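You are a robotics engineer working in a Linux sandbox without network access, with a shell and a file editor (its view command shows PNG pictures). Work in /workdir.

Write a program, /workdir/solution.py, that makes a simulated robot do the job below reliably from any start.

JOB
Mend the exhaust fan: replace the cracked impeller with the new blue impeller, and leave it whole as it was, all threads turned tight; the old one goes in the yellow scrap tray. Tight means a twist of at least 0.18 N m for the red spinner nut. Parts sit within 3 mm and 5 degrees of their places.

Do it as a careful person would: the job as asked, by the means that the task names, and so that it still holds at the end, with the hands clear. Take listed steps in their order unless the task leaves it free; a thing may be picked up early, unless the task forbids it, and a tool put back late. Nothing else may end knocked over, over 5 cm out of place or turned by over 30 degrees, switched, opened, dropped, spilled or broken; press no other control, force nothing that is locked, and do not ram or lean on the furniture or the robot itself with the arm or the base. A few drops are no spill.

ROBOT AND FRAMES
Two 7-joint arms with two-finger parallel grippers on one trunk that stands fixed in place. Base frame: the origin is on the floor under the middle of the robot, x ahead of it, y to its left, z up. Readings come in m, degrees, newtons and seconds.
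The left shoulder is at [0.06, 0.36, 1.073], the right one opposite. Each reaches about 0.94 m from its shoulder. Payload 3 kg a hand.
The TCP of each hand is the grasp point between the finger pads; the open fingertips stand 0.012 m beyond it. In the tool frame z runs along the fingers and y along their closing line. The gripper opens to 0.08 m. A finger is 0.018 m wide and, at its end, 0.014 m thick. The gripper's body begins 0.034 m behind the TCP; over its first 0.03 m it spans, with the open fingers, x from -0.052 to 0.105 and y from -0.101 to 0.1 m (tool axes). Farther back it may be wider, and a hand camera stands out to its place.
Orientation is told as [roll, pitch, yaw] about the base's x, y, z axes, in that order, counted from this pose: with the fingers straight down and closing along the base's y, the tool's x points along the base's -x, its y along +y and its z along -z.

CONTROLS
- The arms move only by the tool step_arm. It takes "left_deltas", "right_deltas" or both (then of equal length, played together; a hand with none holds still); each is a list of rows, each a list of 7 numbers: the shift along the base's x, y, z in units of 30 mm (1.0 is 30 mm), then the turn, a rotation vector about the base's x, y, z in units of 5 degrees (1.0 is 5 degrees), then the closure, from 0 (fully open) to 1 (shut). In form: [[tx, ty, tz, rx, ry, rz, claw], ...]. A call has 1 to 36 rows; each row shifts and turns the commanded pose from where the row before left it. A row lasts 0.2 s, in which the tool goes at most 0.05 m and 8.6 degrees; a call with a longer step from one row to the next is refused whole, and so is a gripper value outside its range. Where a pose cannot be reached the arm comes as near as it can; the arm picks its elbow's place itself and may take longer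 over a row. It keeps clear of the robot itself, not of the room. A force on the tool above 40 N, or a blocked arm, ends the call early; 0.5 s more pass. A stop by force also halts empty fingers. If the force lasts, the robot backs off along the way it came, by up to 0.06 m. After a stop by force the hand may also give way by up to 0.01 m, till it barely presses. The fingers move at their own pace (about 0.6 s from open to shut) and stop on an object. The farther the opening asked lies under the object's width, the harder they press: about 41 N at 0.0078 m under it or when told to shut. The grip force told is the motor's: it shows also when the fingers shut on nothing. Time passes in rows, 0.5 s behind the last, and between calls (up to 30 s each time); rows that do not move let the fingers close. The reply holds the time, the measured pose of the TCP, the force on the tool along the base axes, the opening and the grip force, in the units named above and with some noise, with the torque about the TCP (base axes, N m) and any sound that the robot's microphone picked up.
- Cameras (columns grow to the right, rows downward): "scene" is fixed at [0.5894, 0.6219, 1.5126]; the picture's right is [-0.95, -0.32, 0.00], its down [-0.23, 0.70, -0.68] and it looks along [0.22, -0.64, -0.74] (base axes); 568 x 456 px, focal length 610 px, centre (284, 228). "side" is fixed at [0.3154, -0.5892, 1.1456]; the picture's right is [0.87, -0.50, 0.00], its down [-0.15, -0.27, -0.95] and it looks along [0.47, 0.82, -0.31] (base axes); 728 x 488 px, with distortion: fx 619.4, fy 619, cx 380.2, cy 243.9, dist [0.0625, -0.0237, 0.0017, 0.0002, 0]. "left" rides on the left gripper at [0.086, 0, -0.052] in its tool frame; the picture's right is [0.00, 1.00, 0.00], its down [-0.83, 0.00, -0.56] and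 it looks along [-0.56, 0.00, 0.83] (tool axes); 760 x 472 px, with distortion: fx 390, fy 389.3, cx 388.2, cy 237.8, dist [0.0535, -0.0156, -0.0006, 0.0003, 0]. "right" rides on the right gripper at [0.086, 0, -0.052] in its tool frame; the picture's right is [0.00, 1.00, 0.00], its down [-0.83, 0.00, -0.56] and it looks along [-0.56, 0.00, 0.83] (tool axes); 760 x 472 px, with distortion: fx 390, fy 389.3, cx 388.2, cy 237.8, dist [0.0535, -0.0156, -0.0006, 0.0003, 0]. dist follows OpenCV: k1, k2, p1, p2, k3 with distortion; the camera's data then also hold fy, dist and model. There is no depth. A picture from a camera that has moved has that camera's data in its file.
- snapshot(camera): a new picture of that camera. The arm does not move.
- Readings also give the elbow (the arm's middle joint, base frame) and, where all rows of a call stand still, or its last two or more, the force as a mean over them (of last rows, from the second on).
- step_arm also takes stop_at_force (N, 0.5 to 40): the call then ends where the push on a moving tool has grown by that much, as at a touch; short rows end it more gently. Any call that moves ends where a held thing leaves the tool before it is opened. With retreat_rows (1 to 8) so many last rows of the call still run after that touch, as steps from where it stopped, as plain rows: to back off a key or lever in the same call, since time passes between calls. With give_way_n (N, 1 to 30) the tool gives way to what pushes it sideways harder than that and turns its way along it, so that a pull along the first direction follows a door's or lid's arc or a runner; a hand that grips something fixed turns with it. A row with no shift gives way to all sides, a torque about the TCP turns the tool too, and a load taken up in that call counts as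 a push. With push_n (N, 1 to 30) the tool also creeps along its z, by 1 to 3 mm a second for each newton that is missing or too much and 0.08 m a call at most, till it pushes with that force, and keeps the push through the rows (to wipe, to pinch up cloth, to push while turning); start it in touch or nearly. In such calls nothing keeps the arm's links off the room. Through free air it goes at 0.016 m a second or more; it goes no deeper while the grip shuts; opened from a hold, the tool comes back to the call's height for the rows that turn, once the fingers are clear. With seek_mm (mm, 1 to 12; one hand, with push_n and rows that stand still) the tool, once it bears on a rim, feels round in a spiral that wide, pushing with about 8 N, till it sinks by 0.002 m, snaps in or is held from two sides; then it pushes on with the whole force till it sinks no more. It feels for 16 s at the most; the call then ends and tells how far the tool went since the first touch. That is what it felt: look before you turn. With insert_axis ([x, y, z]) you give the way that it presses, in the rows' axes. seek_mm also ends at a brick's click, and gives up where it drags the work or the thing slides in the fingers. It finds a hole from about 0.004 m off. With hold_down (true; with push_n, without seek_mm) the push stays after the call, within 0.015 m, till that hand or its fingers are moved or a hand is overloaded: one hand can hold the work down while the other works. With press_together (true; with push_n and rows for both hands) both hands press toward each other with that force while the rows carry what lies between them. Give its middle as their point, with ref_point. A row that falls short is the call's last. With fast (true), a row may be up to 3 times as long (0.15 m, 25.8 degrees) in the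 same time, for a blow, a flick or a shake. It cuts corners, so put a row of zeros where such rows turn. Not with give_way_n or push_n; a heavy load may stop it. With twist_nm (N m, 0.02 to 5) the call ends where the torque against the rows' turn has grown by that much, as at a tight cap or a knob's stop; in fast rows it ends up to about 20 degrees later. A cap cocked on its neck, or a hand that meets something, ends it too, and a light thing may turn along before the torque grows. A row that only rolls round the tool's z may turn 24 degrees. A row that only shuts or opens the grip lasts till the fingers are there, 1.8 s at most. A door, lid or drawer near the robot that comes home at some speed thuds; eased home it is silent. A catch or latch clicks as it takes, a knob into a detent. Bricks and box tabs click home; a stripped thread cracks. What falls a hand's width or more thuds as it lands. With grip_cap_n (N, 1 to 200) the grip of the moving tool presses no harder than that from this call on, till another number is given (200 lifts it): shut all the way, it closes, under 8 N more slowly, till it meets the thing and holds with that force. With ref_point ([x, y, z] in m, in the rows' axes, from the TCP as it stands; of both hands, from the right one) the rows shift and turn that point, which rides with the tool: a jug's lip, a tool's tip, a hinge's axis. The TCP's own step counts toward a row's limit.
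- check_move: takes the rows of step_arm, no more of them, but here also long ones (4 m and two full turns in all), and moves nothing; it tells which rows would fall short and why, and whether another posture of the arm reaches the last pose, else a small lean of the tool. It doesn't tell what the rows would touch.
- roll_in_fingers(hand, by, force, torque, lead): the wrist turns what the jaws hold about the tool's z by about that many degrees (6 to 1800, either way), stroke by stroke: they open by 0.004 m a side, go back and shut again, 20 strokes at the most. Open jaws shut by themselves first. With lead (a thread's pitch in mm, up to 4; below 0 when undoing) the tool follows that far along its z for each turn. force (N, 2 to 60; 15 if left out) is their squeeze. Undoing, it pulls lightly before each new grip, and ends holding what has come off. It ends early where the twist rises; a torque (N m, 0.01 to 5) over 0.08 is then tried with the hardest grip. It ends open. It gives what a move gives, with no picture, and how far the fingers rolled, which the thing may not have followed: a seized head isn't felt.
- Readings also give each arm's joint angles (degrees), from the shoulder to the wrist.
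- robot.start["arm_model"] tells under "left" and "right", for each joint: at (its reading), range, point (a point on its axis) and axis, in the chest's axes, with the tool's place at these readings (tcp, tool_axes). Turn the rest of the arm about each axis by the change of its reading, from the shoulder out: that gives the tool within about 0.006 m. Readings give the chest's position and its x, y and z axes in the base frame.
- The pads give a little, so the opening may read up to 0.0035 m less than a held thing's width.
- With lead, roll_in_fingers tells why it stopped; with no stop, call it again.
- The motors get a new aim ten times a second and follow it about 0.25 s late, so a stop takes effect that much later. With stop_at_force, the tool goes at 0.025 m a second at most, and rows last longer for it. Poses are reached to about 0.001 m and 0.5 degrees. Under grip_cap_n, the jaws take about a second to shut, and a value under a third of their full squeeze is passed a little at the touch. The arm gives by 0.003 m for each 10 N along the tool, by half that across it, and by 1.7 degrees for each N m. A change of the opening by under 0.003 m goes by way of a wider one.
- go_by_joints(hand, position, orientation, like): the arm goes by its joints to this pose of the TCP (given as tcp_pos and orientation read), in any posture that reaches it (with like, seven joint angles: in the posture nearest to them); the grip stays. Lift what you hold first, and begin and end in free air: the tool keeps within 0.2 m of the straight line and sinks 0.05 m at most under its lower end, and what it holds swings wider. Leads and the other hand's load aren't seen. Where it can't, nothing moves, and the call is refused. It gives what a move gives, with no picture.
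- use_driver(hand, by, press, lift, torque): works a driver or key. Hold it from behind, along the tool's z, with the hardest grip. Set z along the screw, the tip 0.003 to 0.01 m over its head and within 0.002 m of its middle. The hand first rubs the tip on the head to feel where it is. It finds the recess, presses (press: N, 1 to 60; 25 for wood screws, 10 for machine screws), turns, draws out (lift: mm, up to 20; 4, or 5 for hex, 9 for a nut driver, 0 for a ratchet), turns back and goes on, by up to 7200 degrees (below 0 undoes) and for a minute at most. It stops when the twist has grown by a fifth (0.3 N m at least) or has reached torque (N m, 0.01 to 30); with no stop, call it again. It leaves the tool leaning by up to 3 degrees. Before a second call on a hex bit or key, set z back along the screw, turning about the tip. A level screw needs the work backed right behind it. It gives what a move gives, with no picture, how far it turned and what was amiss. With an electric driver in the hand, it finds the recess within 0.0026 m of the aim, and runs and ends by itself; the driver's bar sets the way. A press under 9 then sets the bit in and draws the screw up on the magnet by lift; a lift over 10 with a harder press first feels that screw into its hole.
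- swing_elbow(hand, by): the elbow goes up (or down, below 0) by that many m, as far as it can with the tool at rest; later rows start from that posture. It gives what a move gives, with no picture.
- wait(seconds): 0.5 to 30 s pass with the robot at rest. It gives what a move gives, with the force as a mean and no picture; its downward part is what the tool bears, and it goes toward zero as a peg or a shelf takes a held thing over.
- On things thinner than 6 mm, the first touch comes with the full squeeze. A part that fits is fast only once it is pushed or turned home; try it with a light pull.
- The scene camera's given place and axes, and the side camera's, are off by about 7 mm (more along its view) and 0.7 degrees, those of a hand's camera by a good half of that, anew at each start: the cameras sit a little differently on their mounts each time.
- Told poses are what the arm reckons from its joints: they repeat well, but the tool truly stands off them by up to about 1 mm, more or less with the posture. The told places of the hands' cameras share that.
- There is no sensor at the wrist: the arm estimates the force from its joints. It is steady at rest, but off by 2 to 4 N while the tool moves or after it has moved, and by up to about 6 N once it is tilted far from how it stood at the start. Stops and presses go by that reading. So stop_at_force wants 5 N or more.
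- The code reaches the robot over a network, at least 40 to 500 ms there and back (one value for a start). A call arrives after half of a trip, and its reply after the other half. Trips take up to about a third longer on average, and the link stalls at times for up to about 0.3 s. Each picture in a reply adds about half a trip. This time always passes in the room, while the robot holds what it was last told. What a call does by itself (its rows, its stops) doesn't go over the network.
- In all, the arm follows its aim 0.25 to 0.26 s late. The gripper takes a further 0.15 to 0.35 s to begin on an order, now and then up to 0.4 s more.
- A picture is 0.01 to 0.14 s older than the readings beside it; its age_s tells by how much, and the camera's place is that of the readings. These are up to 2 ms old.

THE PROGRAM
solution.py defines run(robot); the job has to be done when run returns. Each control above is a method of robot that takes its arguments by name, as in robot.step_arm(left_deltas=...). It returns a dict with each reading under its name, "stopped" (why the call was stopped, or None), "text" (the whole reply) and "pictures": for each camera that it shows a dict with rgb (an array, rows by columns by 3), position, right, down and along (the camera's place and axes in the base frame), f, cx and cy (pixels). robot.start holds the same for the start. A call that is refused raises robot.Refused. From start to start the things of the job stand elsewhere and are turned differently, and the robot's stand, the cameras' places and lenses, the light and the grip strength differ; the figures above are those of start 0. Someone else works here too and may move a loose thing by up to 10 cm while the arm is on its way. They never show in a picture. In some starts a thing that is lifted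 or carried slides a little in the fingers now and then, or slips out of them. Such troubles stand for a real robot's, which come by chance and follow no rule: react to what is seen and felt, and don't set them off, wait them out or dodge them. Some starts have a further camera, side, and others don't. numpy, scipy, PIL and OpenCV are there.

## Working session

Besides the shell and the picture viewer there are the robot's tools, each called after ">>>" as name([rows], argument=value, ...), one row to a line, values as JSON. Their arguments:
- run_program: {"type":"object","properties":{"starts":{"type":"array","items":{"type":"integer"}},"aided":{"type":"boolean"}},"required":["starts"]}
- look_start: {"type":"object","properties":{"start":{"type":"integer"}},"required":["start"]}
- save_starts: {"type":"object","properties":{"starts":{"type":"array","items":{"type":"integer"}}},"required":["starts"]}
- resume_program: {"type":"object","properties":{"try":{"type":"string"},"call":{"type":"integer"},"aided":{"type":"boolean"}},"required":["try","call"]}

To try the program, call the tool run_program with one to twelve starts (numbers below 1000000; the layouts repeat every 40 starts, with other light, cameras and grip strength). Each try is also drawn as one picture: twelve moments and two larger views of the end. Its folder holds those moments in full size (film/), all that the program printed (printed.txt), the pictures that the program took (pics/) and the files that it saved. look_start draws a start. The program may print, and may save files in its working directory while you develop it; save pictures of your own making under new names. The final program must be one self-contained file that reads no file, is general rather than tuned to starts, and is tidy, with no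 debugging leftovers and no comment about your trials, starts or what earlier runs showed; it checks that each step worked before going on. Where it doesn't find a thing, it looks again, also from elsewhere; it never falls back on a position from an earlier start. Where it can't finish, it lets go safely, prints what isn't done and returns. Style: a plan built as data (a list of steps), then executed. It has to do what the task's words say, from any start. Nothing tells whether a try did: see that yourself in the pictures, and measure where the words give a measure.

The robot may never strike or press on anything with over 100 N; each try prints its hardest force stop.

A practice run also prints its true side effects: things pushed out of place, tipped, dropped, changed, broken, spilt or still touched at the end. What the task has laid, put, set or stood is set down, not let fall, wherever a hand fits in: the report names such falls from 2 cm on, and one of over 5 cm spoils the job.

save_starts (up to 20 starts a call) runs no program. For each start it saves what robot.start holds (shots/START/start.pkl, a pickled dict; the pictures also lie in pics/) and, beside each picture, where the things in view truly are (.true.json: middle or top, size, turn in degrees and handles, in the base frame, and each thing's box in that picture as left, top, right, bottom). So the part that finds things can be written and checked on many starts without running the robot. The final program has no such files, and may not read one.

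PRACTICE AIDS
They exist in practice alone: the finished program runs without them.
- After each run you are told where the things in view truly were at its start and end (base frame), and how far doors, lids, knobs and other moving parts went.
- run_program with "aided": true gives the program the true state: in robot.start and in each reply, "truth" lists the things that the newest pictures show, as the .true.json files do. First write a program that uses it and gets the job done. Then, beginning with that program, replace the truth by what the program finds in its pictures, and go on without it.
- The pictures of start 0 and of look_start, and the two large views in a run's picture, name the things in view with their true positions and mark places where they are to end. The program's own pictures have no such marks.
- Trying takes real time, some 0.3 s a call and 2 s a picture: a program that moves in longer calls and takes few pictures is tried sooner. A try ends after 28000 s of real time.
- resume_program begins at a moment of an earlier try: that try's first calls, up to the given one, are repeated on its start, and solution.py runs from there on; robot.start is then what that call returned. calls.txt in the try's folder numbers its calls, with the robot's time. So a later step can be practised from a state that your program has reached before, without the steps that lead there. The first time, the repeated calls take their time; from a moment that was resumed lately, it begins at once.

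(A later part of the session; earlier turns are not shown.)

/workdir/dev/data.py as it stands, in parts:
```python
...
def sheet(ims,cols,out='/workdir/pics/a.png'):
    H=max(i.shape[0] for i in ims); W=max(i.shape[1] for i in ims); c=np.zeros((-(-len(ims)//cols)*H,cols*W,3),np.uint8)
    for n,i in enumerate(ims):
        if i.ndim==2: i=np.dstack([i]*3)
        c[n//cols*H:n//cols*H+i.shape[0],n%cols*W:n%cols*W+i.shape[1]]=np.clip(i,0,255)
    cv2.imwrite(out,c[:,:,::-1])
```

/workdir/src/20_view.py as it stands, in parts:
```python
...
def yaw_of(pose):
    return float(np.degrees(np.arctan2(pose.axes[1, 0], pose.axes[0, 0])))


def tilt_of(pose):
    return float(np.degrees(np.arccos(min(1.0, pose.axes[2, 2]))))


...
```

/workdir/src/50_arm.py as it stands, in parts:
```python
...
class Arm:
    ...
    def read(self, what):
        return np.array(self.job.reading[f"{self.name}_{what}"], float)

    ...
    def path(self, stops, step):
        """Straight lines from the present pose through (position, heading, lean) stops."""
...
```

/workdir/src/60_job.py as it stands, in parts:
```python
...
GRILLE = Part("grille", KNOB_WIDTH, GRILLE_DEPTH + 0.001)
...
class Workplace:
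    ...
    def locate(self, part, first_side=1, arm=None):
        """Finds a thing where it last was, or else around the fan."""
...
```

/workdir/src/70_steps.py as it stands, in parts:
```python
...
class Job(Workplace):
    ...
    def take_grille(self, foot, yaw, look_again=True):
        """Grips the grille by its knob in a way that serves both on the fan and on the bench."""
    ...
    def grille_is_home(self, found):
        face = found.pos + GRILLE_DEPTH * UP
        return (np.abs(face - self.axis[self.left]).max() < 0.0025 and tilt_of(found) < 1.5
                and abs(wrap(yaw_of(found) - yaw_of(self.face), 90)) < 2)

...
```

```bash
cd /workdir; cat src/60_job.py
```

```text
# ---------------------------------------------------------------------------- finding and carrying

# `grip` is how high over a part's foot the fingertips stand when they take it.
Part = namedtuple("Part", "name width grip")
GRILLE = Part("grille", KNOB_WIDTH, GRILLE_DEPTH + 0.001)
NUT = Part("spinner nut", NUT_WIDTH, 0.0015)
OLD_IMPELLER = Part("cracked impeller", HUB_WIDTH, 0.02)
NEW_IMPELLER = Part("new impeller", HUB_WIDTH, 0.02)
TRAY = Part("scrap tray", 2 * TRAY_HALF, 0.0)
Block = namedtuple("Block", "low high")
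Carry = namedtuple("Carry", "arm lean headings over_foot")
HOVER = 0.07


class Workplace:
    """What is known of the fan and the things around it, and how they are found and carried."""

    def __init__(self, robot):
        self.robot, self.reading = robot, robot.start
        self.left, self.right = self.arms = Arm(self, "left"), Arm(self, "right")
        self.face = None        # pose of the grille's face on the fan
        self.axis = {}          # the fan's axis as each arm reckons it
        self.blocks = {}        # what a hand has to keep clear of
        self.places = {}        # where each thing's foot was last seen, set down or lost
        self.refuges = {}       # where each thing can be set down in need

    def snapshot(self, camera):
        return self.robot.snapshot(camera=camera)["pictures"][camera]

    def height(self, level_of_fan):
        return self.face.pos[2] + level_of_fan

    def on_axis(self, arm, z):
        return at_height(self.axis[arm], z)

    def nearer_arm(self, point):
        return min(self.arms, key=lambda arm: arm.stretch(point))

    def retire(self, arm):
        if np.linalg.norm(arm.pos - arm.rest) > 0.02:
            arm.travel(arm.rest, 0, 0, self.height(0.13) if self.face else arm.pos[2])

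    def approach(self, arm, pos, heading, lean, **how):
        """Clears the other arm away and brings this one to a pose from above."""
        self.retire(self.right if arm is self.left else self.left)
        near = apart(arm.pos, pos) < 0.02 and abs(arm.heading - heading) < 10
        arm.travel(pos, heading, lean, pos[2] if near or not self.face else self.height(0.13), **how)

    def look_from(self, arm, pos, heading):
        """A picture with the TCP at a place, or as near it as the arm gets."""
        self.approach(arm, arm.drawn_in(pos), heading, 0)
        return arm.look()

    def on_shaft(self, point):
        return apart(point, self.face.pos) < 0.008

    def supports(self, point):
        """The heights on which a thing can stand at a place."""
        if self.on_shaft(point):
            return [self.height(level_of_fan) for level_of_fan in (HUB_TOP - HUB_HEIGHT, HUB_TOP, SHAFT_TOP)]
        if apart(point, self.face.pos) < DUCT_RADIUS:
            return []
        if np.abs((point - self.face.pos) @ self.face.axes)[:2].max() < GRILLE_HALF:
            return [self.height(FLANGE)]
        in_tray = TRAY in self.places and apart(point, self.places[TRAY]) < TRAY_HALF
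        return [self.height(TABLE) + TRAY_FLOOR * in_tray]

    def see(self, part, view, near, half):
        """The pose of a thing's foot, if a picture shows it within `half` of a place."""
        if part is TRAY:
            rim = find_tray(view, at_height(near, self.height(TABLE) + TRAY_HEIGHT), half)
            return rim and Pose(rim.pos - (TRAY_HEIGHT - TRAY_FLOOR) * UP, rim.axes)
        if part is GRILLE:
            face = (measure_grille(view, near + GRILLE_DEPTH * UP, half, 0.012)
                    or measure_grille(view, at_height(near, self.height(0.02)), half, 0.09))
            return face and Pose(face.pos - GRILLE_DEPTH * UP, face.axes)
        if part is NUT:
            point, over_foot, doubt = find_nut(view, near, half), NUT_MIDDLE, 0.018
        else:
            heights = self.height(TABLE) + HUB_HEIGHT + np.arange(0, 0.085, 0.007)
            point = find_hub(view, near, half, heights, is_blue if part is NEW_IMPELLER else is_brown)
            over_foot, doubt = HUB_HEIGHT, 0.007
        if point is None:
            return None
        standing = [z + over_foot for z in self.supports(point) if abs(z + over_foot - point[2]) < doubt]
        top = min(standing, key=lambda z: abs(z - point[2]), default=point[2])
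        return Pose(view.along_ray(point, top) - over_foot * UP, np.eye(3))

    def search(self, part, places, arm=None):
        """Looks around each place in turn, then at each from other sides: the pose of the thing's foot, or None."""
        for swing in (0, 55, -55):
            for near in places:
                looker = arm or self.nearer_arm(near)
                heading = looker.outward(near) + swing
                over = at_height(near, max(self.height(0.14), near[2] + 0.17))
                found = self.see(part, self.look_from(looker, over - 0.04 * level(heading), heading), near, 0.16)
                if found:
                    self.places[part] = found.pos
                    dev("found", part.name, found.pos, yaw_of(found), tilt_of(found), truth_of(part))
                    return found
        return None

    def locate(self, part, first_side=1, arm=None):
        """Finds a thing where it last was, or else around the fan."""
        around = [at_height(self.face.pos + [x, y * first_side, 0], self.height(TABLE))
                  for x, y in ((0.02, 0.16), (0.02, -0.16), (-0.06, 0))]
        known = [place[part] for place in (self.places, self.refuges) if part in place]
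        found = self.search(part, known, arm) or self.search(part, around, arm)
        if not found:
            raise Trouble(f"the {part.name} is not in sight")
        return found

    def clearance(self, arm, pos, heading, lean):
        points = np.vstack([pos + HAND_POINTS @ tool_axes(heading, lean).T, arm.wrist(pos, heading, lean)])
        radii = np.r_[np.zeros(len(HAND_POINTS)), WRIST_RADIUS]
        gaps = [np.linalg.norm(np.clip(points, low, high) - points, axis=1) for low, high in self.blocks.values()]
        return np.min(np.array(gaps + [points[:, 2] - self.height(TABLE)]) - radii)

    def rate_headings(self, arm, pos, lean, headings=None):
        """The headings with which an arm can work at a point, each after its cost, the handiest first."""
        outward = arm.outward(pos)
        options = []
        for heading in headings or outward + arm.side * np.arange(-190, 101, 10 if abs(lean) < 30 else 2.5):
            stretch = arm.stretch(pos, heading, lean)
            gap = self.clearance(arm, pos, heading, lean) if stretch < FULL_STRETCH else 0
            if gap > 0.005:
                cost = abs(heading - outward) / 15 + 400 * max(0, 0.025 - gap) + 1000 * max(0, stretch - EASY_STRETCH)
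                options.append((cost, float(heading)))
        return sorted(options)

    def plan_carry(self, part, feet, arms=None, headings=None, leans=range(-36, 37, 4)):
        """An arm, one lean and a heading for each place of the part's foot that keep the hand clear, or None."""
        least, best = np.inf, None
        higher_grips = (0, 0.002, 0.004) if part.width == HUB_WIDTH else (0,)
        for lean, higher, arm in product(sorted(leans, key=abs), higher_grips, arms or self.arms):
            base_cost, over_foot = abs(lean) + 2000 * higher, part.grip + higher + tip_depth(lean)
            if base_cost >= least:
                continue
            grips = [foot + over_foot * UP for foot in feet]
            rated = [self.rate_headings(arm, grip, lean, choice)[:10]
                     for grip, choice in zip(grips, headings or [None] * len(feet))]
            for costs, chosen in (zip(*options) for options in product(*rated)):
                cost = base_cost + sum(costs) + np.ptp(chosen) / 100
                if cost < least and arm.reaches_all_along(np.c_[grips, chosen], lean):
                    least, best = cost, Carry(arm, lean, chosen, over_foot)
        return best

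    def reach_around(self, part, carry, foot, look_again=True):
        """Brings the open fingers down around a part, after a last look from just above it."""
        dev("carry", part.name, carry.arm.name, carry.lean, np.round(carry.headings), carry.over_foot)
        arm, heading = carry.arm, carry.headings[0]
        arm.open_to(part.width + 0.024)
        self.approach(arm, foot + (carry.over_foot + HOVER) * UP, heading, carry.lean)
        if look_again:
            found = self.see(part, arm.look(), foot, 0.03)
            dev("again", found and found.pos, truth_of(part))
            if not found or apart(found.pos, foot) > 0.012:
                raise Trouble(f"the {part.name} is no longer where it was seen")
            foot = found.pos
            if part is GRILLE:
                heading += wrap(yaw_of(found) - heading, 90)
        grip = foot + carry.over_foot * UP
        arm.go(grip + 0.022 * UP, heading, carry.lean, within=0.0008)
        touched = arm.lower_to(grip[2] - 0.008 * (part is GRILLE))
        if touched and arm.pos[2] > grip[2] + 0.005:
            raise Trouble(f"the fingers met something over the {part.name}")
        arm.go(at_height(grip, arm.pos[2] + 0.0012 * touched), heading, carry.lean, within=0.0008)
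        self.places[part] = foot
        arm.over_foot = carry.over_foot

    def set_down(self, arm, foot, heading, height, early=0.015):
        """Carries the held part to a place, lowers it till it stands, lets go and rises."""
        part, grip = arm.held, foot + arm.over_foot * UP
        arm.travel(grip + (early + 0.007) * UP, heading, arm.lean, height, step=0.03)
        if not arm.lower_to(grip[2] - 0.012):
            raise Trouble(f"nothing bears the {part.name} there")
        dev("set down", part.name, arm.pos - grip)
        if arm.pos[2] > grip[2] + early:
            raise Trouble(f"something is in the way under the {part.name}")
        self.places[part] = foot
        arm.open_to(part.width + 0.016)
        arm.go(arm.pos + HOVER * UP)

    def carry_height(self, arm, *feet):
        """A TCP height at which the held part passes over the fan and the places of its foot."""
        tops = [self.height(FLANGE) + (NUT_HEIGHT if "nut" in self.blocks else 0), self.height(SHAFT_TOP)]
        if arm.held is GRILLE:
            tops.append(self.refuges[GRILLE][2] + 0.028)
        return max(tops + [foot[2] for foot in feet]) + 0.018 + arm.over_foot

    def move(self, part, foot, goals):
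        """Takes a round part and sets it down at the first of the places that the same grip gets to."""
        for goal in goals:
            carry = self.plan_carry(part, [foot, goal], leans=range(-52, 53, 4))
            if carry:
                self.refuges[part] = goal
                self.reach_around(part, carry, foot)
                carry.arm.clasp(part)
                self.set_down(carry.arm, goal, carry.headings[1], self.carry_height(carry.arm, foot, goal))
                return
        raise Trouble(f"no hand gets at the {part.name}")

    def let_go(self):
        """Sets down whatever is held and lifts the hands off the work."""
        for arm in self.arms:
            with suppress(Trouble, self.robot.Refused):
                if arm.held:
                    refuge = self.refuges[arm.held]
                    self.set_down(arm, refuge, arm.heading, self.carry_height(arm, refuge), early=0.035)
            with suppress(Trouble, self.robot.Refused):
                if arm.held:
                    arm.lower_to(self.height(TABLE))
            with suppress(Trouble, self.robot.Refused):
                if self.face and arm.pos[2] < self.height(0.13):
                    arm.open_to(max(0.04, float(arm.read("finger_gap")) + 0.014))
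                    arm.go(at_height(arm.pos, min(arm.pos[2] + HOVER, self.height(0.14))))
```

```bash
cd /workdir; cat src/70_steps.py src/90_run.py
```

```text
# ---------------------------------------------------------------------------- the job

WORK_MIDDLE = np.array([0.70, 0.0, 0.83])
STROKE, FIRST_STROKE = 235, 150
NUT_AJAR = NUT_WIDTH + 0.012
OVER_HUB = 0.003
CHECK_NM = TIGHT_NM + 0.03


class Job(Workplace):
    """The steps of the job.  Each checks its result, and can begin anew after a trouble."""

    def __init__(self, robot):
        super().__init__(robot)
        self.seat = None        # the grille's face on the fan as the hand that holds it sees it
        self.nut_arm = None
        self.thread = 0.0       # how far the nut had to be turned to come off

    # Looking around.

    def overviews(self):
        pictures = self.robot.start["pictures"]
        for camera in sorted(pictures, key=lambda name: name not in ("left", "right")):
            yield View(pictures[camera])
        for arm in self.arms:
            for y in (0.15, -0.05):
                yield self.look_from(arm, np.array([0.55, y * arm.side, 1.12]), 0)
        self.clear_hands()
        yield View(self.snapshot("scene"))

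    def find_fan(self):
        best, self.face = (0.3, None), None
        for view in self.overviews():
            best = max(best, spot_grille(view, WORK_MIDDLE, 0.3, 0.03, 0.002), key=lambda match: match[0])
            if best[0] > 0.5:
                break
        self.face = best[1]
        if not self.face:
            raise Trouble("the grille is not in sight")

    def sight_grille(self, arm):
        """Three views of the grille from different sides, each with the pose that it shows."""
        sightings = []
        for swing in (-65, 0, 65):
            heading = arm.outward(self.face.pos) + swing * arm.side
            view = self.look_from(arm, self.face.pos + 0.125 * UP - 0.04 * level(heading), heading)
            pose = measure_grille(view, self.face.pos, 0.05, 0.035)
            if not pose:
                raise Trouble("the grille does not show where it was spotted")
            sightings.append((view, pose))
        return sightings

    def calibrate_cameras(self):
        """Fits each hand camera's mount to the grille, whose height the nearer arm feels."""
        self.nut_arm = self.nearer_arm(self.face.pos)
        sightings = {}
        for arm in sorted(self.arms, key=lambda arm: arm is self.nut_arm):
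            arm.mount = np.zeros(6)
            sightings[arm] = self.sight_grille(arm)
            _, self.face = calibrate(sightings[arm])
        arm = self.nut_arm
        self.approach(arm, self.face.pos + (TIP + 0.03) * UP, yaw_of(self.face), 0)
        if not arm.lower_to(self.face.pos[2] + TIP - 0.03):
            raise Trouble("the fingertips do not meet the grille")
        felt = arm.pos[2] - TIP
        arm.go(arm.pos + 0.04 * UP)
        for arm, views in sightings.items():
            arm.mount, self.face = calibrate(views, felt)
            self.axis[arm] = self.face.pos
            dev("calib", arm.name, self.face.pos - FAN, yaw_of(self.face))
        half = GRILLE_HALF * np.abs(self.face.axes[0]).sum()
        self.blocks["fan"] = Block(at_height(self.face.pos - half, 0), self.face.pos + [half, half, FLANGE])
        self.places[GRILLE] = self.face.pos - GRILLE_DEPTH * UP

    def find_parking(self):
        """Finds a bare patch of the bench, left of the fan, that takes the grille."""
        arm = self.left
        for height, aside in ((0.29, 0.53), (0.34, 0.58), (0.25, 0.46)):
            views = [self.look_from(arm, self.face.pos + [x, aside + y, height], 0)
                     for x, y in ((-0.12, -0.11), (-0.04, 0), (-0.11, 0.11))]
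            bare, places = find_bench(views, self.face.pos + [0.05, aside, 0.03], 0.1)
            cell = places[1, 0, 0] - places[0, 0, 0]
            margin = cv2.distanceTransform(np.pad(bare, 1), cv2.DIST_C, 3)[1:-1, 1:-1] * cell - GRILLE_HALF
            worth = np.minimum(margin, 0.028) - 0.1 * np.linalg.norm(places - arm.shoulder, axis=-1)
            best = np.unravel_index(np.where(margin > 0.012, worth, -1).argmax(), worth.shape)
            dev("parking", places[best] - FAN, margin[best])
            if margin[best] > 0.012:
                labels = cv2.connectedComponents(cv2.morphologyEx(bare, cv2.MORPH_OPEN, np.ones((15, 15), np.uint8)))[1]
                top = labels == labels[best]
                front = int(np.percentile(top.argmax(0)[top.any(0)], 25))
                corner = places[front, int(np.median(top[front + 10:front + 90].argmax(1)))]
                self.blocks["bench"] = Block(at_height(corner, 0), corner + [1, 1, 0])
                self.refuges[GRILLE] = places[best]
                dev("bench", corner - FAN)
                return
        raise Trouble("no free place for the grille is in sight")

    # The grille.

    def take_grille(self, foot, yaw, look_again=True):
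        """Grips the grille by its knob in a way that serves both on the fan and on the bench."""
        feet = [foot, self.face.pos - GRILLE_DEPTH * UP, self.refuges[GRILLE]]
        for turns in ((0,), (-90, 90)):
            headings = [[wrap(yaw, 90) + turn for turn in turns], [yaw_of(self.face)], [0.0]]
            carry = self.plan_carry(GRILLE, feet, [self.left], headings, range(0, 33, 4))
            if carry:
                self.reach_around(GRILLE, carry, foot, look_again)
                self.left.clasp(GRILLE)
                return
        raise Trouble("no hand gets at the grille")

    def held_grille(self):
        arm = self.left
        expected = Pose(arm.pos - (arm.over_foot - GRILLE_DEPTH) * UP, turn_z(arm.heading))
        return measure_held_grille(arm.look(), expected)

    def park_grille(self):
        arm, parking = self.left, self.refuges[GRILLE]
        if arm.play(arm.line(0.016 * UP), stop_at_force=30):
            arm.held = None
            raise Trouble("the grille does not come off")
        self.set_down(arm, parking, 0, self.carry_height(arm))
        found = self.see(GRILLE, arm.look(), parking, 0.02)
        if not found or tilt_of(found) > 3:
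            raise Trouble("the grille does not lie on the bench")
        self.places[GRILLE] = self.refuges[GRILLE] = found.pos

    def take_grille_off(self):
        if self.seat:
            found = self.locate(GRILLE, arm=self.left)
            self.take_grille(found.pos, yaw_of(found))
        else:
            self.take_grille(self.on_axis(self.left, self.height(-GRILLE_DEPTH)), yaw_of(self.face), False)
            self.seat = self.held_grille() or Pose(self.on_axis(self.left, self.height(0)), self.face.axes)
            dev("seat", self.seat.pos - FAN, yaw_of(self.seat), tilt_of(self.seat))
        self.park_grille()

    def grille_is_home(self, found):
        face = found.pos + GRILLE_DEPTH * UP
        return (np.abs(face - self.axis[self.left]).max() < 0.0025 and tilt_of(found) < 1.5
                and abs(wrap(yaw_of(found) - yaw_of(self.face), 90)) < 2)

    def put_grille_on(self):
        arm = self.left
        found = self.locate(GRILLE, arm=arm)
        if self.grille_is_home(found):
            return
        self.take_grille(found.pos, yaw_of(found))
        if tilt_of(found) > 2.5:
            self.park_grille()
            self.take_grille(self.places[GRILLE], 0)
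        over = self.seat.pos + (arm.over_foot - GRILLE_DEPTH + 0.03) * UP
        near_fan = apart(found.pos, over) < 0.02
        arm.travel(over, yaw_of(self.seat), arm.lean, over[2] if near_fan else self.carry_height(arm), step=0.03)
        held = self.held_grille()
        if not held or tilt_of(held) > 2.5:
            raise Trouble("the grille hangs askew in the fingers")
        home = arm.pos + self.seat.pos - held.pos
        dev("held", held.pos - arm.pos, yaw_of(held), tilt_of(held))
        arm.go(home + 0.016 * UP, arm.heading + wrap(yaw_of(self.seat) - yaw_of(held), 90), within=0.0006)
        self.places[GRILLE] = self.face.pos - GRILLE_DEPTH * UP
        arm.lower_to(home[2] - 0.006, 15)
        dev("pressed", arm.pos - home, extra(self.reading))
        if arm.pos[2] > home[2] + 0.002:
            arm.play(arm.pause(3), push_n=20, seek_mm=4, insert_axis=[0, 0, -1])
            dev("seek", arm.pos - home, extra(self.reading))
        arm.open_to(KNOB_WIDTH + 0.016)
        arm.go(arm.pos + HOVER * UP)
        found = self.locate(GRILLE, arm=arm)
        if not self.grille_is_home(found):
            raise Trouble("the grille does not sit on the fan")

    # The spinner nut.

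    def stroke_range(self):
        """The headings between which the wrist turns the nut; undoing goes from the first to the second."""
        middle = self.nut_arm.outward(self.face.pos) - 20 * self.nut_arm.side
        return middle - STROKE / 2, middle + STROKE / 2

    def nut_grip(self):
        """The TCP's place for turning the seated nut."""
        return self.on_axis(self.nut_arm, self.height(HUB_TOP) + OVER_HUB + TIP)

    def feel_nut(self, centre):
        """Grips the nut along two lines at right angles: its middle, with the fingers ajar around it."""
        arm, start = self.nut_arm, self.nut_arm.heading
        for heading in (start, start - 90):
            arm.go(centre, heading, 0, within=0.0008)
            arm.clasp(NUT)
            line = level(heading + 90)
            centre = centre + line * (line @ (arm.pos - centre))
            arm.open_to(NUT_AJAR)
        return centre

    def nut_lifts(self, rows):
        """Plays rows that end with the nut gripped, pulls lightly and tells whether it comes along."""
        arm, before = self.nut_arm, self.nut_arm.pos[2]
        if arm.play(rows + arm.line(0.0046 * UP, 0.005) + arm.pause(1)):
            raise Trouble(f"the wrist was stopped at the nut: {self.reading['stopped']}")
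        arm.check_grip(NUT)
        dev2("pull", arm.pos[2] - before, arm.read("wrist_force"), arm.read("finger_force"))
        return arm.pos[2] - before > 0.0027

    def unscrew_nut(self):
        arm = self.nut_arm
        carry = Carry(arm, 0, [arm.outward(self.face.pos) + 45], OVER_HUB + TIP)
        self.reach_around(NUT, carry, self.on_axis(arm, self.height(HUB_TOP)), False)
        self.axis[arm] = at_height(self.feel_nut(self.nut_grip()), self.height(0))
        dev("axis", self.axis[arm] - FAN)
        arm.go(self.nut_grip(), self.stroke_range()[0], 0, within=0.0008)
        rows = []
        for strokes in range(1, 21):
            if self.nut_lifts(rows + arm.jaws(0) + arm.spin(STROKE)):
                self.thread = max(self.thread, strokes * STROKE)
                arm.held, arm.over_foot = NUT, NUT.grip + TIP
                dev("strokes", strokes)
                return
            follow = STROKE / 360 * NUT_PITCH * (strokes > 2)
            rows = arm.line((follow - 0.0046) * UP, 0.005) + arm.jaws(NUT_AJAR) + arm.spin(-STROKE)
        raise Trouble("the nut does not come off")

    def park_nut(self):
        """Sees to it that the nut stands on the corner of the housing's flange nearest its arm."""
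        arm = self.nut_arm
        corners = placed(self.face, np.array([[x, y, FLANGE] for x in (-FLANGE_CORNER, FLANGE_CORNER)
                                              for y in (-FLANGE_CORNER, FLANGE_CORNER)]))
        corner = self.refuges[NUT] = min(corners, key=lambda c: apart(c, arm.shoulder))
        self.blocks.pop("nut", None)
        for _ in range(3):
            if arm.held:
                self.set_down(arm, corner, arm.heading, self.carry_height(arm) - 0.004)
            foot = self.locate(NUT, arm=arm).pos
            if np.linalg.norm(foot - corner) < 0.008:
                self.blocks["nut"] = Block(at_height(foot - NUT_WIDTH / 2, 0),
                                           foot + [NUT_WIDTH / 2, NUT_WIDTH / 2, NUT_HEIGHT])
                return
            if self.on_shaft(foot):
                self.unscrew_nut()
            else:
                self.move(NUT, foot, [corner])
        raise Trouble("the nut does not stand on the flange")

    def start_nut(self):
        """Centres the nut in the fingers, feels it onto the shaft and turns it into the thread."""
        arm = self.nut_arm
        heading = arm.outward(self.face.pos) + 55
        self.park_nut()
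        self.reach_around(NUT, Carry(arm, 0, [heading - 90], NUT.grip + TIP), self.places[NUT])
        arm.clasp(NUT)
        arm.open_to(NUT_AJAR)
        arm.go(arm.pos, heading, 0, within=0.0008)
        arm.clasp(NUT)
        del self.blocks["nut"]
        on_tip = self.on_axis(arm, self.height(SHAFT_TOP) + arm.over_foot)
        arm.travel(on_tip + 0.012 * UP, heading, 0, on_tip[2] + 0.014, step=0.03, within=0.0006)
        arm.play(arm.pause(3), push_n=8, seek_mm=4)
        dev("seek", arm.pos - on_tip, extra(self.reading))
        if apart(arm.pos, on_tip) > 0.0025:
            raise Trouble("the nut did not find the shaft")
        self.places[NUT] = self.on_axis(arm, self.height(SHAFT_TOP))
        arm.play(arm.spin(-FIRST_STROKE, 8), push_n=5, twist_nm=0.25)
        dev("first", arm.pos - on_tip, self.reading["stopped"])
        arm.open_to(NUT_AJAR)
        arm.go(self.nut_grip() + 0.001 * UP, within=0.0008)

    def turn_nut(self, angle, step, twist):
        """One tightening stroke: how far the wrist went, and whether the twist rose by `twist`."""
        arm = self.nut_arm
        start = min(self.stroke_range()[1], arm.heading + angle + 6)
        arm.play(arm.jaws(NUT_AJAR) + arm.spin(start - arm.heading) + arm.spin(-6, 3) + arm.jaws(0))
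        arm.check_grip(NUT)
        start = arm.heading
        stopped = arm.play(arm.spin(-angle, step), twist_nm=twist)
        dev2("turn", start - arm.heading, arm.pos - self.nut_grip(), arm.read("wrist_force"), (stopped or "")[30:60], extra(self.reading)[1:])
        if stopped and "torque" not in stopped:
            raise Trouble(f"the wrist was stopped at the nut: {stopped}")
        return start - arm.heading, bool(stopped)

    def screw_nut_on(self):
        arm = self.nut_arm
        self.start_nut()
        turned, rises = FIRST_STROKE, 0
        while rises < 3:
            if turned > self.thread + 5 * STROKE:
                raise Trouble("the nut does not get tight")
            if rises:
                angle, rose = self.turn_nut(42, 6, CHECK_NM)
            else:
                angle, rose = self.turn_nut(STROKE - 6, 23.5, CHECK_NM + 0.02)
            turned, rises = turned + angle, rises + 1 if rose else 0
        dev("turned", turned, self.thread)
        if turned < self.thread - 2 * STROKE:
            raise Trouble("the nut binds before it is down")
        arm.open_to(NUT_AJAR)
        arm.go(arm.pos + HOVER * UP)
        print(f"The nut held against a twist of {CHECK_NM:.2f} N m.")

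    # The impellers.

    def impeller_seat(self, arm=None):
        return at_height(self.axis[arm] if arm else self.face.pos, self.height(HUB_TOP) - HUB_HEIGHT)

    def scrap_old_impeller(self):
        tray = self.refuges[OLD_IMPELLER] = self.locate(TRAY, first_side=-1).pos
        loose = OLD_IMPELLER in self.places and self.search(OLD_IMPELLER, [self.places[OLD_IMPELLER], tray])
        on_shaft = not loose or np.linalg.norm(loose.pos - self.impeller_seat()) < 0.008
        carry = self.plan_carry(OLD_IMPELLER, [self.impeller_seat() if on_shaft else loose.pos, tray])
        if not carry:
            raise Trouble("no hand gets the cracked impeller to the tray")
        arm, heading = carry.arm, carry.headings[1]
        self.reach_around(OLD_IMPELLER, carry, self.impeller_seat(arm) if on_shaft else loose.pos, not on_shaft)
        arm.clasp(OLD_IMPELLER)
        if arm.play(arm.line(0.044 * UP, 0.005), stop_at_force=20):
            arm.held = None
            raise Trouble("the cracked impeller does not come free")
        height = self.carry_height(arm, self.places[OLD_IMPELLER])
        arm.travel(at_height(tray, height), heading, carry.lean, height, step=0.03)
        found = self.see(TRAY, arm.look(), tray, 0.11)
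        dev("tray again", found and found.pos, truth_of(TRAY))
        if not found or apart(found.pos, tray) > 0.012:
            tray = self.refuges[OLD_IMPELLER] = self.locate(TRAY, first_side=-1, arm=arm).pos
            _, heading = min(self.rate_headings(arm, tray + arm.over_foot * UP, carry.lean), default=(0, heading))
            arm.go(arm.pos, lean=carry.lean)
        self.set_down(arm, tray, heading, height)
        found = self.see(TRAY, arm.look(), tray, 0.11) or self.locate(TRAY, first_side=-1)
        dev("tray after", found and found.pos, truth_of(TRAY))
        if np.abs((tray - found.pos) @ found.axes).max() > 0.022:
            raise Trouble("the cracked impeller is not in the tray")

    def fit_new_impeller(self):
        foot = self.locate(NEW_IMPELLER).pos
        seat, table = self.impeller_seat(), self.height(TABLE)
        if np.linalg.norm(foot - seat) < 0.005:
            return
        carry = abs(foot[2] - table) < 0.001 and self.plan_carry(NEW_IMPELLER, [foot, seat])
        if not carry:
            free_side = np.sign(seat[1] - self.places[TRAY][1])
            self.move(NEW_IMPELLER, foot, [at_height(seat + [x, 0.15 * free_side, 0], table) for x in (-0.03, 0.02, 0.07)])
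            foot = self.locate(NEW_IMPELLER).pos
            carry = self.plan_carry(NEW_IMPELLER, [foot, seat])
            if not carry:
                raise Trouble("no hand gets the new impeller to the shaft")
        arm, self.refuges[NEW_IMPELLER] = carry.arm, foot
        self.reach_around(NEW_IMPELLER, carry, foot)
        arm.clasp(NEW_IMPELLER)
        home = self.impeller_seat(arm) + arm.over_foot * UP
        over = at_height(home, self.height(SHAFT_TOP) + 0.014 + arm.over_foot)
        for spiral in (5, 9):
            arm.travel(over, carry.headings[1], carry.lean, self.carry_height(arm), step=0.03, within=0.0008)
            arm.play(arm.pause(3), push_n=8, seek_mm=spiral, insert_axis=[0, 0, -1])
            dev("seek", arm.pos - home, extra(self.reading))
            if arm.pos[2] < home[2] + 0.016:
                break
        else:
            raise Trouble("the new impeller does not go down the shaft")
        self.places[NEW_IMPELLER] = seat
        arm.open_to(HUB_WIDTH + 0.016)
        arm.go(arm.pos + HOVER * UP)
        found = self.see(NEW_IMPELLER, arm.look(), seat, 0.01)
        dev("fitted", found and found.pos, truth_of(NEW_IMPELLER))
        if found and abs(found.pos[2] - seat[2]) > 0.003:
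            raise Trouble("the new impeller is not down on its seat")

    def clear_hands(self):
        for arm in self.arms:
            self.retire(arm)


Step = namedtuple("Step", "name action tries")
PLAN = [
    Step("find the fan", Job.find_fan, 2),
    Step("line the hand cameras up on the grille", Job.calibrate_cameras, 3),
    Step("find a free place for the grille", Job.find_parking, 2),
    Step("take the grille off", Job.take_grille_off, 5),
    Step("unscrew the spinner nut", Job.unscrew_nut, 3),
    Step("set the nut aside", Job.park_nut, 5),
    Step("put the cracked impeller in the scrap tray", Job.scrap_old_impeller, 5),
    Step("fit the new impeller", Job.fit_new_impeller, 5),
    Step("screw the nut on and tighten it", Job.screw_nut_on, 5),
    Step("put the grille on", Job.put_grille_on, 5),
    Step("clear the hands", Job.clear_hands, 2),
]


def carry_out(job, step):
    """Tries a step till it has worked; tells whether it did."""
    for _ in range(step.tries):
        dev("==", step.name, job.reading["t"])
        try:
            step.action(job)
            return True
        except (Trouble, job.robot.Refused) as trouble:
            print(f"Could not {step.name}: {trouble}.")
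            dev("!!", trouble, job.left.pos, job.right.pos, extra(job.reading)); debug_pictures(job)
            job.let_go()
    return False


def run(robot):
    job = Job(robot)
    for index, step in enumerate(PLAN):
        if not carry_out(job, step):
            with suppress(Trouble, robot.Refused):
                job.clear_hands()
            print("Not done:", "; ".join(left.name for left in PLAN[index:]))
            return
    print("The fan is mended.")
```

```bash
cd /workdir; cat dev/aid.py dev/drop.py dev/data.py; ls runs | tail -30
```

```text
# ---- development aids
import json
TRUE, LOG = {}, open("log.txt", "w")
FAN = np.zeros(3)
def fmt(a):
    if isinstance(a, np.ndarray): return np.array2string(a, precision=4, suppress_small=True, separator=",").replace(" ", "")
    if isinstance(a, (float, np.floating)): return f"{a:.4f}"
    return str(a)
def dev(*a): print(*map(fmt, a), file=LOG, flush=True)
def dev2(*a): dev("  .", *a)
def extra(r): return [x.replace("; the commanded pose is now the measured one", "").replace("stopped in row", "").replace("tool went since the first touch", "")[:90] for x in r["text"].split("\n") if not x.startswith(("left", "right", "chest", "t:"))]
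def note(r):
    for t in r.get("truth", []): TRUE[t["name"]] = t
def hub_axis(name):
    t = TRUE[name]; return at_height(np.array(t["centre"]) - 0.0022 * level(t["yaw"]), t["foot_top_z"][1])
SHOTS = []
def _snapshot(self, camera):
    r = self.robot.snapshot(camera=camera); note(r)
    SHOTS.append(dict(camera=camera, truth=r.get("truth"), mount=getattr(self, camera).mount.tolist() if camera in ("left", "right") else None,
                      tcp=self.reading.get(camera + "_tcp_pos"), ori=self.reading.get(camera + "_orientation"), gap=self.reading.get(camera + "_finger_gap"), step=STEP[0]))
    json.dump(SHOTS, open("shots.json", "w"))
    return r["pictures"][camera]
Job.snapshot = _snapshot
STEP = [""]
_dev = dev
def dev(*a):
    if a[0] == "==": STEP[0] = a[1]
    _dev(*a)
def truth_of(part):
    for n, t in TRUE.items():
        if part.name.split()[-1] in n and part.name.split()[0] in n and "centre" in t:
            c = hub_axis(n) if "impeller" in n else np.array(t["centre"])
            return "true " + fmt(at_height(c, t["foot_top_z"][0])) + f" {t['yaw']:.0f} {t['tilt']}"
    return ""
def debug_pictures(job):
    job.snapshot("scene")
    dev("   ", *(truth_of(p) for p in (GRILLE, NUT, OLD_IMPELLER, NEW_IMPELLER, TRAY)))
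_init = Job.__init__
def _new(self, robot):
    _init(self, robot); note(robot.start)
    if TRUE: FAN[:] = at_height(TRUE["white grille"]["centre"], 0.8325)
Job.__init__ = _new

# ---- faked slips (development only)
_play = Arm.play
DROP = {}
def _scen(job):
    ax = job.face.pos
    foot = lambda arm, p: p - arm.over_foot * UP
    r = lambda p: apart(p, ax)
    return {
     "nut up": (NUT, "set the nut", lambda a, p: foot(a, p)[2] > 0.824),
     "nut corner": (NUT, "set the nut", lambda a, p: r(p) > 0.066),
     "nut tip": (NUT, "screw the nut", lambda a, p: r(p) < 0.002),
     "nut lift": (NUT, "screw the nut", lambda a, p: foot(a, p)[2] > 0.82),
     "old on shaft": (OLD_IMPELLER, "put the cracked", lambda a, p: foot(a, p)[2] > 0.8),
     "old above": (OLD_IMPELLER, "put the cracked", lambda a, p: foot(a, p)[2] > 0.83),
     "old aside": (OLD_IMPELLER, "put the cracked", lambda a, p: r(p) > 0.008),
     "old tray": (OLD_IMPELLER, "put the cracked", lambda a, p: r(p) > 0.1 and foot(a, p)[2] < 0.78),
     "new above": (NEW_IMPELLER, "fit the new", lambda a, p: r(p) < 0.003 and foot(a, p)[2] < 0.835),
     "new aside": (NEW_IMPELLER, "fit the new", lambda a, p: r(p) < 0.02),
     "grille over": (GRILLE, "put the grille", lambda a, p: r(p) < 0.004 and foot(a, p)[2] < 0.835),
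     "grille up": (GRILLE, "take the grille", lambda a, p: foot(a, p)[2] > 0.83),
    }
def _dplay(self, rows, **guards):
    if self.held and DROP.get("todo"):
        for name in DROP["todo"]:
            part, step, when = _scen(self.job)[name]
            if part is self.held and STEP[0].startswith(step):
                p = self.pos
                for i, row in enumerate(rows):
                    p = p + np.array(row[:3]) * 0.03
                    if when(self, p):
                        DROP["todo"].remove(name); dev("DROP", name, p - FAN)
                        ajar = [0] * 6 + [1 - (part.width + 0.005) / 0.08]
                        for first in range(0, i + 1, 36):
                            self.job.robot.step_arm(**{f"{self.name}_deltas": rows[first:min(i + 1, first + 36)]})
                        self.job.robot.step_arm(**{f"{self.name}_deltas": [ajar] * 3})
                        return _play(self, self.pause(4))
    return _play(self, rows, **guards)
Arm.play = _dplay
_init2 = Job.__init__
def _new2(self, robot):
    _init2(self, robot)
    n = TRUE["new blue impeller"]["centre"]
    DROP["todo"] = list(min(SCEN.items(), key=lambda kv: apart(kv[0], n))[1])
Job.__init__ = _new2
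SCEN = {(0.662,0.203): ["nut up", "old on shaft", "new above"],      # 21
        (0.661,0.019): ["nut corner", "old above", "grille over"],   # 22
        (0.65,0.121): ["nut tip", "old tray", "grille up"],          # 26
        (0.649,0.025): ["nut lift", "new above", "grille over"],     # 28
        (0.701,0.146): ["old aside"],                                # 30
        (0.685,0.175): ["new aside"],                                # 31
        (0.628,0.227): ["grille up", "old above", "nut tip"],        # 33
        (0.71,0.068): ["old aside"]}                                 # 39
import sys,json,glob,os; sys.path.insert(0,'/workdir/dev')
import cam
exec(''.join(open(f).read() for f in sorted(glob.glob('/workdir/src/[1-4]*.py'))))
def shots(run):
    S=json.load(open(f'{run}/shots.json')); F=[f for f in sorted(glob.glob(f'{run}/pics/*.png')) if not os.path.basename(f).startswith('000')]
    assert len(S)==len(F),(len(S),len(F))
    for x,f in zip(S,F):
        x['file']=f; x['T']={t['name']:t for t in x['truth'] or []}
    return S
def view(x): return View(cam.load(x['file']),np.array(x['mount'] or [0]*6))
def hub(t): return at_height(np.array(t['centre'])-0.0022*level(t['yaw']),t['foot_top_z'][1])
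def sheet(ims,cols,out='/workdir/pics/a.png'):
    H=max(i.shape[0] for i in ims); W=max(i.shape[1] for i in ims); c=np.zeros((-(-len(ims)//cols)*H,cols*W,3),np.uint8)
    for n,i in enumerate(ims):
        if i.ndim==2: i=np.dstack([i]*3)
        c[n//cols*H:n//cols*H+i.shape[0],n%cols*W:n%cols*W+i.shape[1]]=np.clip(i,0,255)
    cv2.imwrite(out,c[:,:,::-1])
021_start24
021_start25
021_start27
021_start35
021_start38
021_start4
021_start6
021_start8
022_start10
022_start11
022_start12
022_start13
022_start14
022_start15
022_start16
022_start17
022_start18
022_start19
022_start20
022_start9
023_start14
024_start14
025_start21
025_start22
025_start26
025_start28
025_start30
025_start31
025_start33
025_start39
```

```bash
cd /workdir; python - <<'E'
import re
p='src/70_steps.py'; s=open(p).read()
s=s.replace("""        found = self.locate(GRILLE, arm=arm)
        if self.grille_is_home(found):
            return
        self.take_grille(found.pos, yaw_of(found))
        if tilt_of(found) > 2.5:""","""        found = self.locate(GRILLE, arm=arm)
        self.take_grille(found.pos, yaw_of(found))
        if tilt_of(found) > 2.5:""")
open(p,'w').write(s)
E
grep -n "pressed\|seek" runs/022_start*/log.txt | grep -i "pressed" | cut -c1-220; sed -n '/put the grille/,$p' runs/025_start28/log.txt | cut -c1-220; sed -n '/put the grille/,$p' runs/025_start22/log.txt | cut -c1-220
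```

```text
runs/022_start10/log.txt:64:pressed [-0.,0.0001,-0.0001] ['heard: snap']
runs/022_start11/log.txt:72:pressed [-0.0004,0.0001,-0.] ['heard: snap']
runs/022_start12/log.txt:72:pressed [-0.0005,0.,-0.] ['heard: snap']
runs/022_start13/log.txt:67:pressed [0.0001,0.,-0.0002] ['heard: snap', ' 12 (left hand): the force on the tool changed by as much as was asked; the commanded pose']
runs/022_start14/log.txt:67:pressed [0.0002,0.0002,-0.] ['heard: snap']
runs/022_start15/log.txt:67:pressed [0.0002,0.,-0.0004] ['heard: snap', ' 12 (left hand): the force on the tool changed by as much as was asked; the commanded pose']
runs/022_start16/log.txt:70:pressed [0.0001,0.0004,0.] ['heard: snap', ' 12 (left hand): the force on the tool changed by as much as was asked; the commanded pose']
runs/022_start17/log.txt:73:pressed [-0.0001,0.,0.0001] ['heard: snap', ' 12 (left hand): the force on the tool changed by as much as was asked; the commanded pose']
runs/022_start18/log.txt:67:pressed [-0.0004,-0.0001,-0.0001] ['heard: snap']
runs/022_start19/log.txt:69:pressed [0.0001,-0.0002,0.0003] ['heard: snap']
runs/022_start20/log.txt:64:pressed [0.0001,-0.,0.0002] ['heard: snap']
runs/022_start9/log.txt:67:pressed [0.0006,-0.0006,-0.0004] ['heard: snap']
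== put the grille on 409.9000
found grille [0.736,0.5149,0.8796] -0.2516 0.1300 true [0.736,0.514,0.88] -90 0
carry grille left 4 [-0.,-0.,0.] 0.0461
again [0.7358,0.5151,0.8795] true [0.736,0.514,0.88] -90 0
DROP grille over [0.0002,0.0011,0.0436]
!! the grille slipped out of the fingers [0.6849,-0.1383,0.8755] [0.4501,-0.3601,1.0731] []
    true [0.685,-0.14,0.801] -90 0 true [0.685,-0.14,0.806] 91 0 true [0.6933,-0.3146,0.744] -40 0 true [0.685,-0.14,0.774] 63 0 true [0.695,-0.315,0.74] -90 0
== put the grille on 440.4000
found grille [0.6857,-0.139,0.8008] -0.0126 0.1980 true [0.685,-0.14,0.801] -90 0
== clear the hands 442.8000
== put the grille on 424.5000
found grille [0.7352,0.5094,0.8787] -0.1811 0.0772 true [0.735,0.509,0.88] -90 0
carry grille left 4 [-0.,-0.,0.] 0.0461
again [0.7358,0.5094,0.8794] true [0.735,0.509,0.88] -90 0
DROP grille over [0.0008,0.,0.043]
!! the grille slipped out of the fingers [0.7271,0.3983,0.9717] [0.4493,-0.3598,1.0731] []
    true [0.737,0.507,0.88] -90 0 true [0.685,-0.14,0.806] 92 0 true [0.6928,-0.3162,0.744] -56 0 true [0.6848,-0.1406,0.774] -11 0 true [0.695,-0.315,0.74] -90 0
== put the grille on 448.0000
found grille [0.7374,0.5075,0.8792] -0.0788 0.2142 true [0.737,0.507,0.88] -90 0
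carry grille left 4 [-0.,-0.,0.] 0.0461
again [0.7376,0.5074,0.8791] true [0.737,0.507,0.88] -90 0
!! the grille slipped out of the fingers [0.7299,0.4079,0.973] [0.449,-0.3613,1.0729] [' 7 (left hand): the held thing left the tool']
    true [0.74,0.509,0.88] -91 0 true [0.685,-0.14,0.806] 92 0 true [0.6928,-0.3162,0.744] -56 0 true [0.6848,-0.1406,0.774] -11 0 true [0.695,-0.315,0.74] -90 0
== put the grille on 464.2000
found grille [0.7396,0.5089,0.8793] -1.3737 0.2330 true [0.74,0.509,0.88] -91 0
carry grille left 4 [-1.,-0.,0.] 0.0461
again [0.7398,0.5091,0.8792] true [0.74,0.509,0.88] -91 0
held [-0.0003,0.0004,-0.0195] 0.2848 0.5217
pressed [0.,0.0005,-0.0002] ['heard: snap', ' 12 (left hand): the force on the tool changed by as much as was asked; the commanded pose']
found grille [0.6852,-0.1399,0.7996] -0.0895 0.1640 true [0.685,-0.14,0.8] -90 0
== clear the hands 494.1000
```

```bash
cd /workdir; sed -n '/put the cracked/,$p' runs/025_start30/log.txt | cut -c1-260 | head -60; python - <<'E'
import sys; sys.path.insert(0,'dev')
from data import *
ims=[cv2.imread(f)[:,:,::-1] for f in ['runs/025_start30/pics/111_right.png','runs/025_start30/pics/113_right.png','runs/025_start30/pics/117_right.png','runs/025_start30/pics/122_right.png'] if os.path.exists(f)]
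sheet(ims,2)
E
```

```text
== put the cracked impeller in the scrap tray 197.0000
found scrap tray [0.6932,-0.2149,0.744] 0.0000 0.0000 true [0.695,-0.215,0.74] -90 0
carry cracked impeller right 0 [27.,63.] 0.0320
DROP old aside [0.0016,-0.0295,0.0435]
!! the cracked impeller slipped out of the fingers [0.4493,0.3603,1.0731] [0.6861,-0.0689,0.8759] []
    true [0.73,0.613,0.88] -90 0 true [0.63,-0.094,0.806] 105 0 true [0.6899,-0.0618,0.774] -88 30 true [0.6992,0.1472,0.74] -33 0 true [0.695,-0.215,0.74] -90 0
== put the cracked impeller in the scrap tray 221.2000
found scrap tray [0.6932,-0.2149,0.744] 0.0000 0.0000 true [0.695,-0.215,0.74] -90 0
found cracked impeller [0.6718,-0.0454,0.747] 0.0000 0.0000 true [0.6899,-0.0618,0.774] -88 30
carry cracked impeller right 0 [7.,63.] 0.0320
again None true [0.6899,-0.0618,0.774] -88 30
!! the cracked impeller is no longer where it was seen [0.4495,0.3602,1.073] [0.672,-0.0453,0.8489] []
    true [0.73,0.613,0.88] -90 0 true [0.63,-0.094,0.806] 105 0 true [0.6899,-0.0618,0.774] -88 30 true [0.6992,0.1472,0.74] -33 0 true [0.695,-0.215,0.74] -90 0
== put the cracked impeller in the scrap tray 235.9000
found scrap tray [0.6932,-0.2149,0.744] 0.0000 0.0000 true [0.695,-0.215,0.74] -90 0
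carry cracked impeller right 0 [27.,63.] 0.0320
!! the right arm does not get to [ 0.685 -0.04   0.828] [0.4486,0.3601,1.0736] [0.688,-0.0423,0.8344] []
    true [0.73,0.613,0.88] -90 0 true [0.63,-0.094,0.806] 105 0 true [0.6889,-0.0608,0.777] -88 26 true [0.6992,0.1472,0.74] -33 0 true [0.695,-0.215,0.74] -90 0
== put the cracked impeller in the scrap tray 288.8000
found scrap tray [0.6932,-0.2149,0.744] 0.0000 0.0000 true [0.695,-0.215,0.74] -90 0
carry cracked impeller right 0 [27.,63.] 0.0320
!! the right arm does not get to [ 0.685 -0.04   0.828] [0.4493,0.36,1.0733] [0.6857,-0.044,0.8227] []
    true [0.73,0.613,0.88] -90 0 true [0.63,-0.094,0.806] 105 0 true [0.6813,-0.0598,0.776] -97 25 true [0.6992,0.1472,0.74] -33 0 true [0.695,-0.215,0.74] -90 0
== put the cracked impeller in the scrap tray 341.5000
found scrap tray [0.6932,-0.2149,0.744] 0.0000 0.0000 true [0.695,-0.215,0.74] -90 0
carry cracked impeller right 0 [27.,63.] 0.0320
!! the right arm was stopped: stopped in row 2 (right hand): the force on the tool passed its limit at 48 N (the readings are from after the stop); the commanded pose is now the measured one [0.4492,0.3601,1.0733] [0.6872,-0.0383,0.8425] ['stops so far: 1, the
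    true [0.73,0.613,0.88] -90 0 true [0.63,-0.094,0.806] 105 0 true [0.6844,-0.0618,0.774] -101 29 true [0.6992,0.1472,0.74] -33 0 true [0.695,-0.215,0.74] -90 0
```

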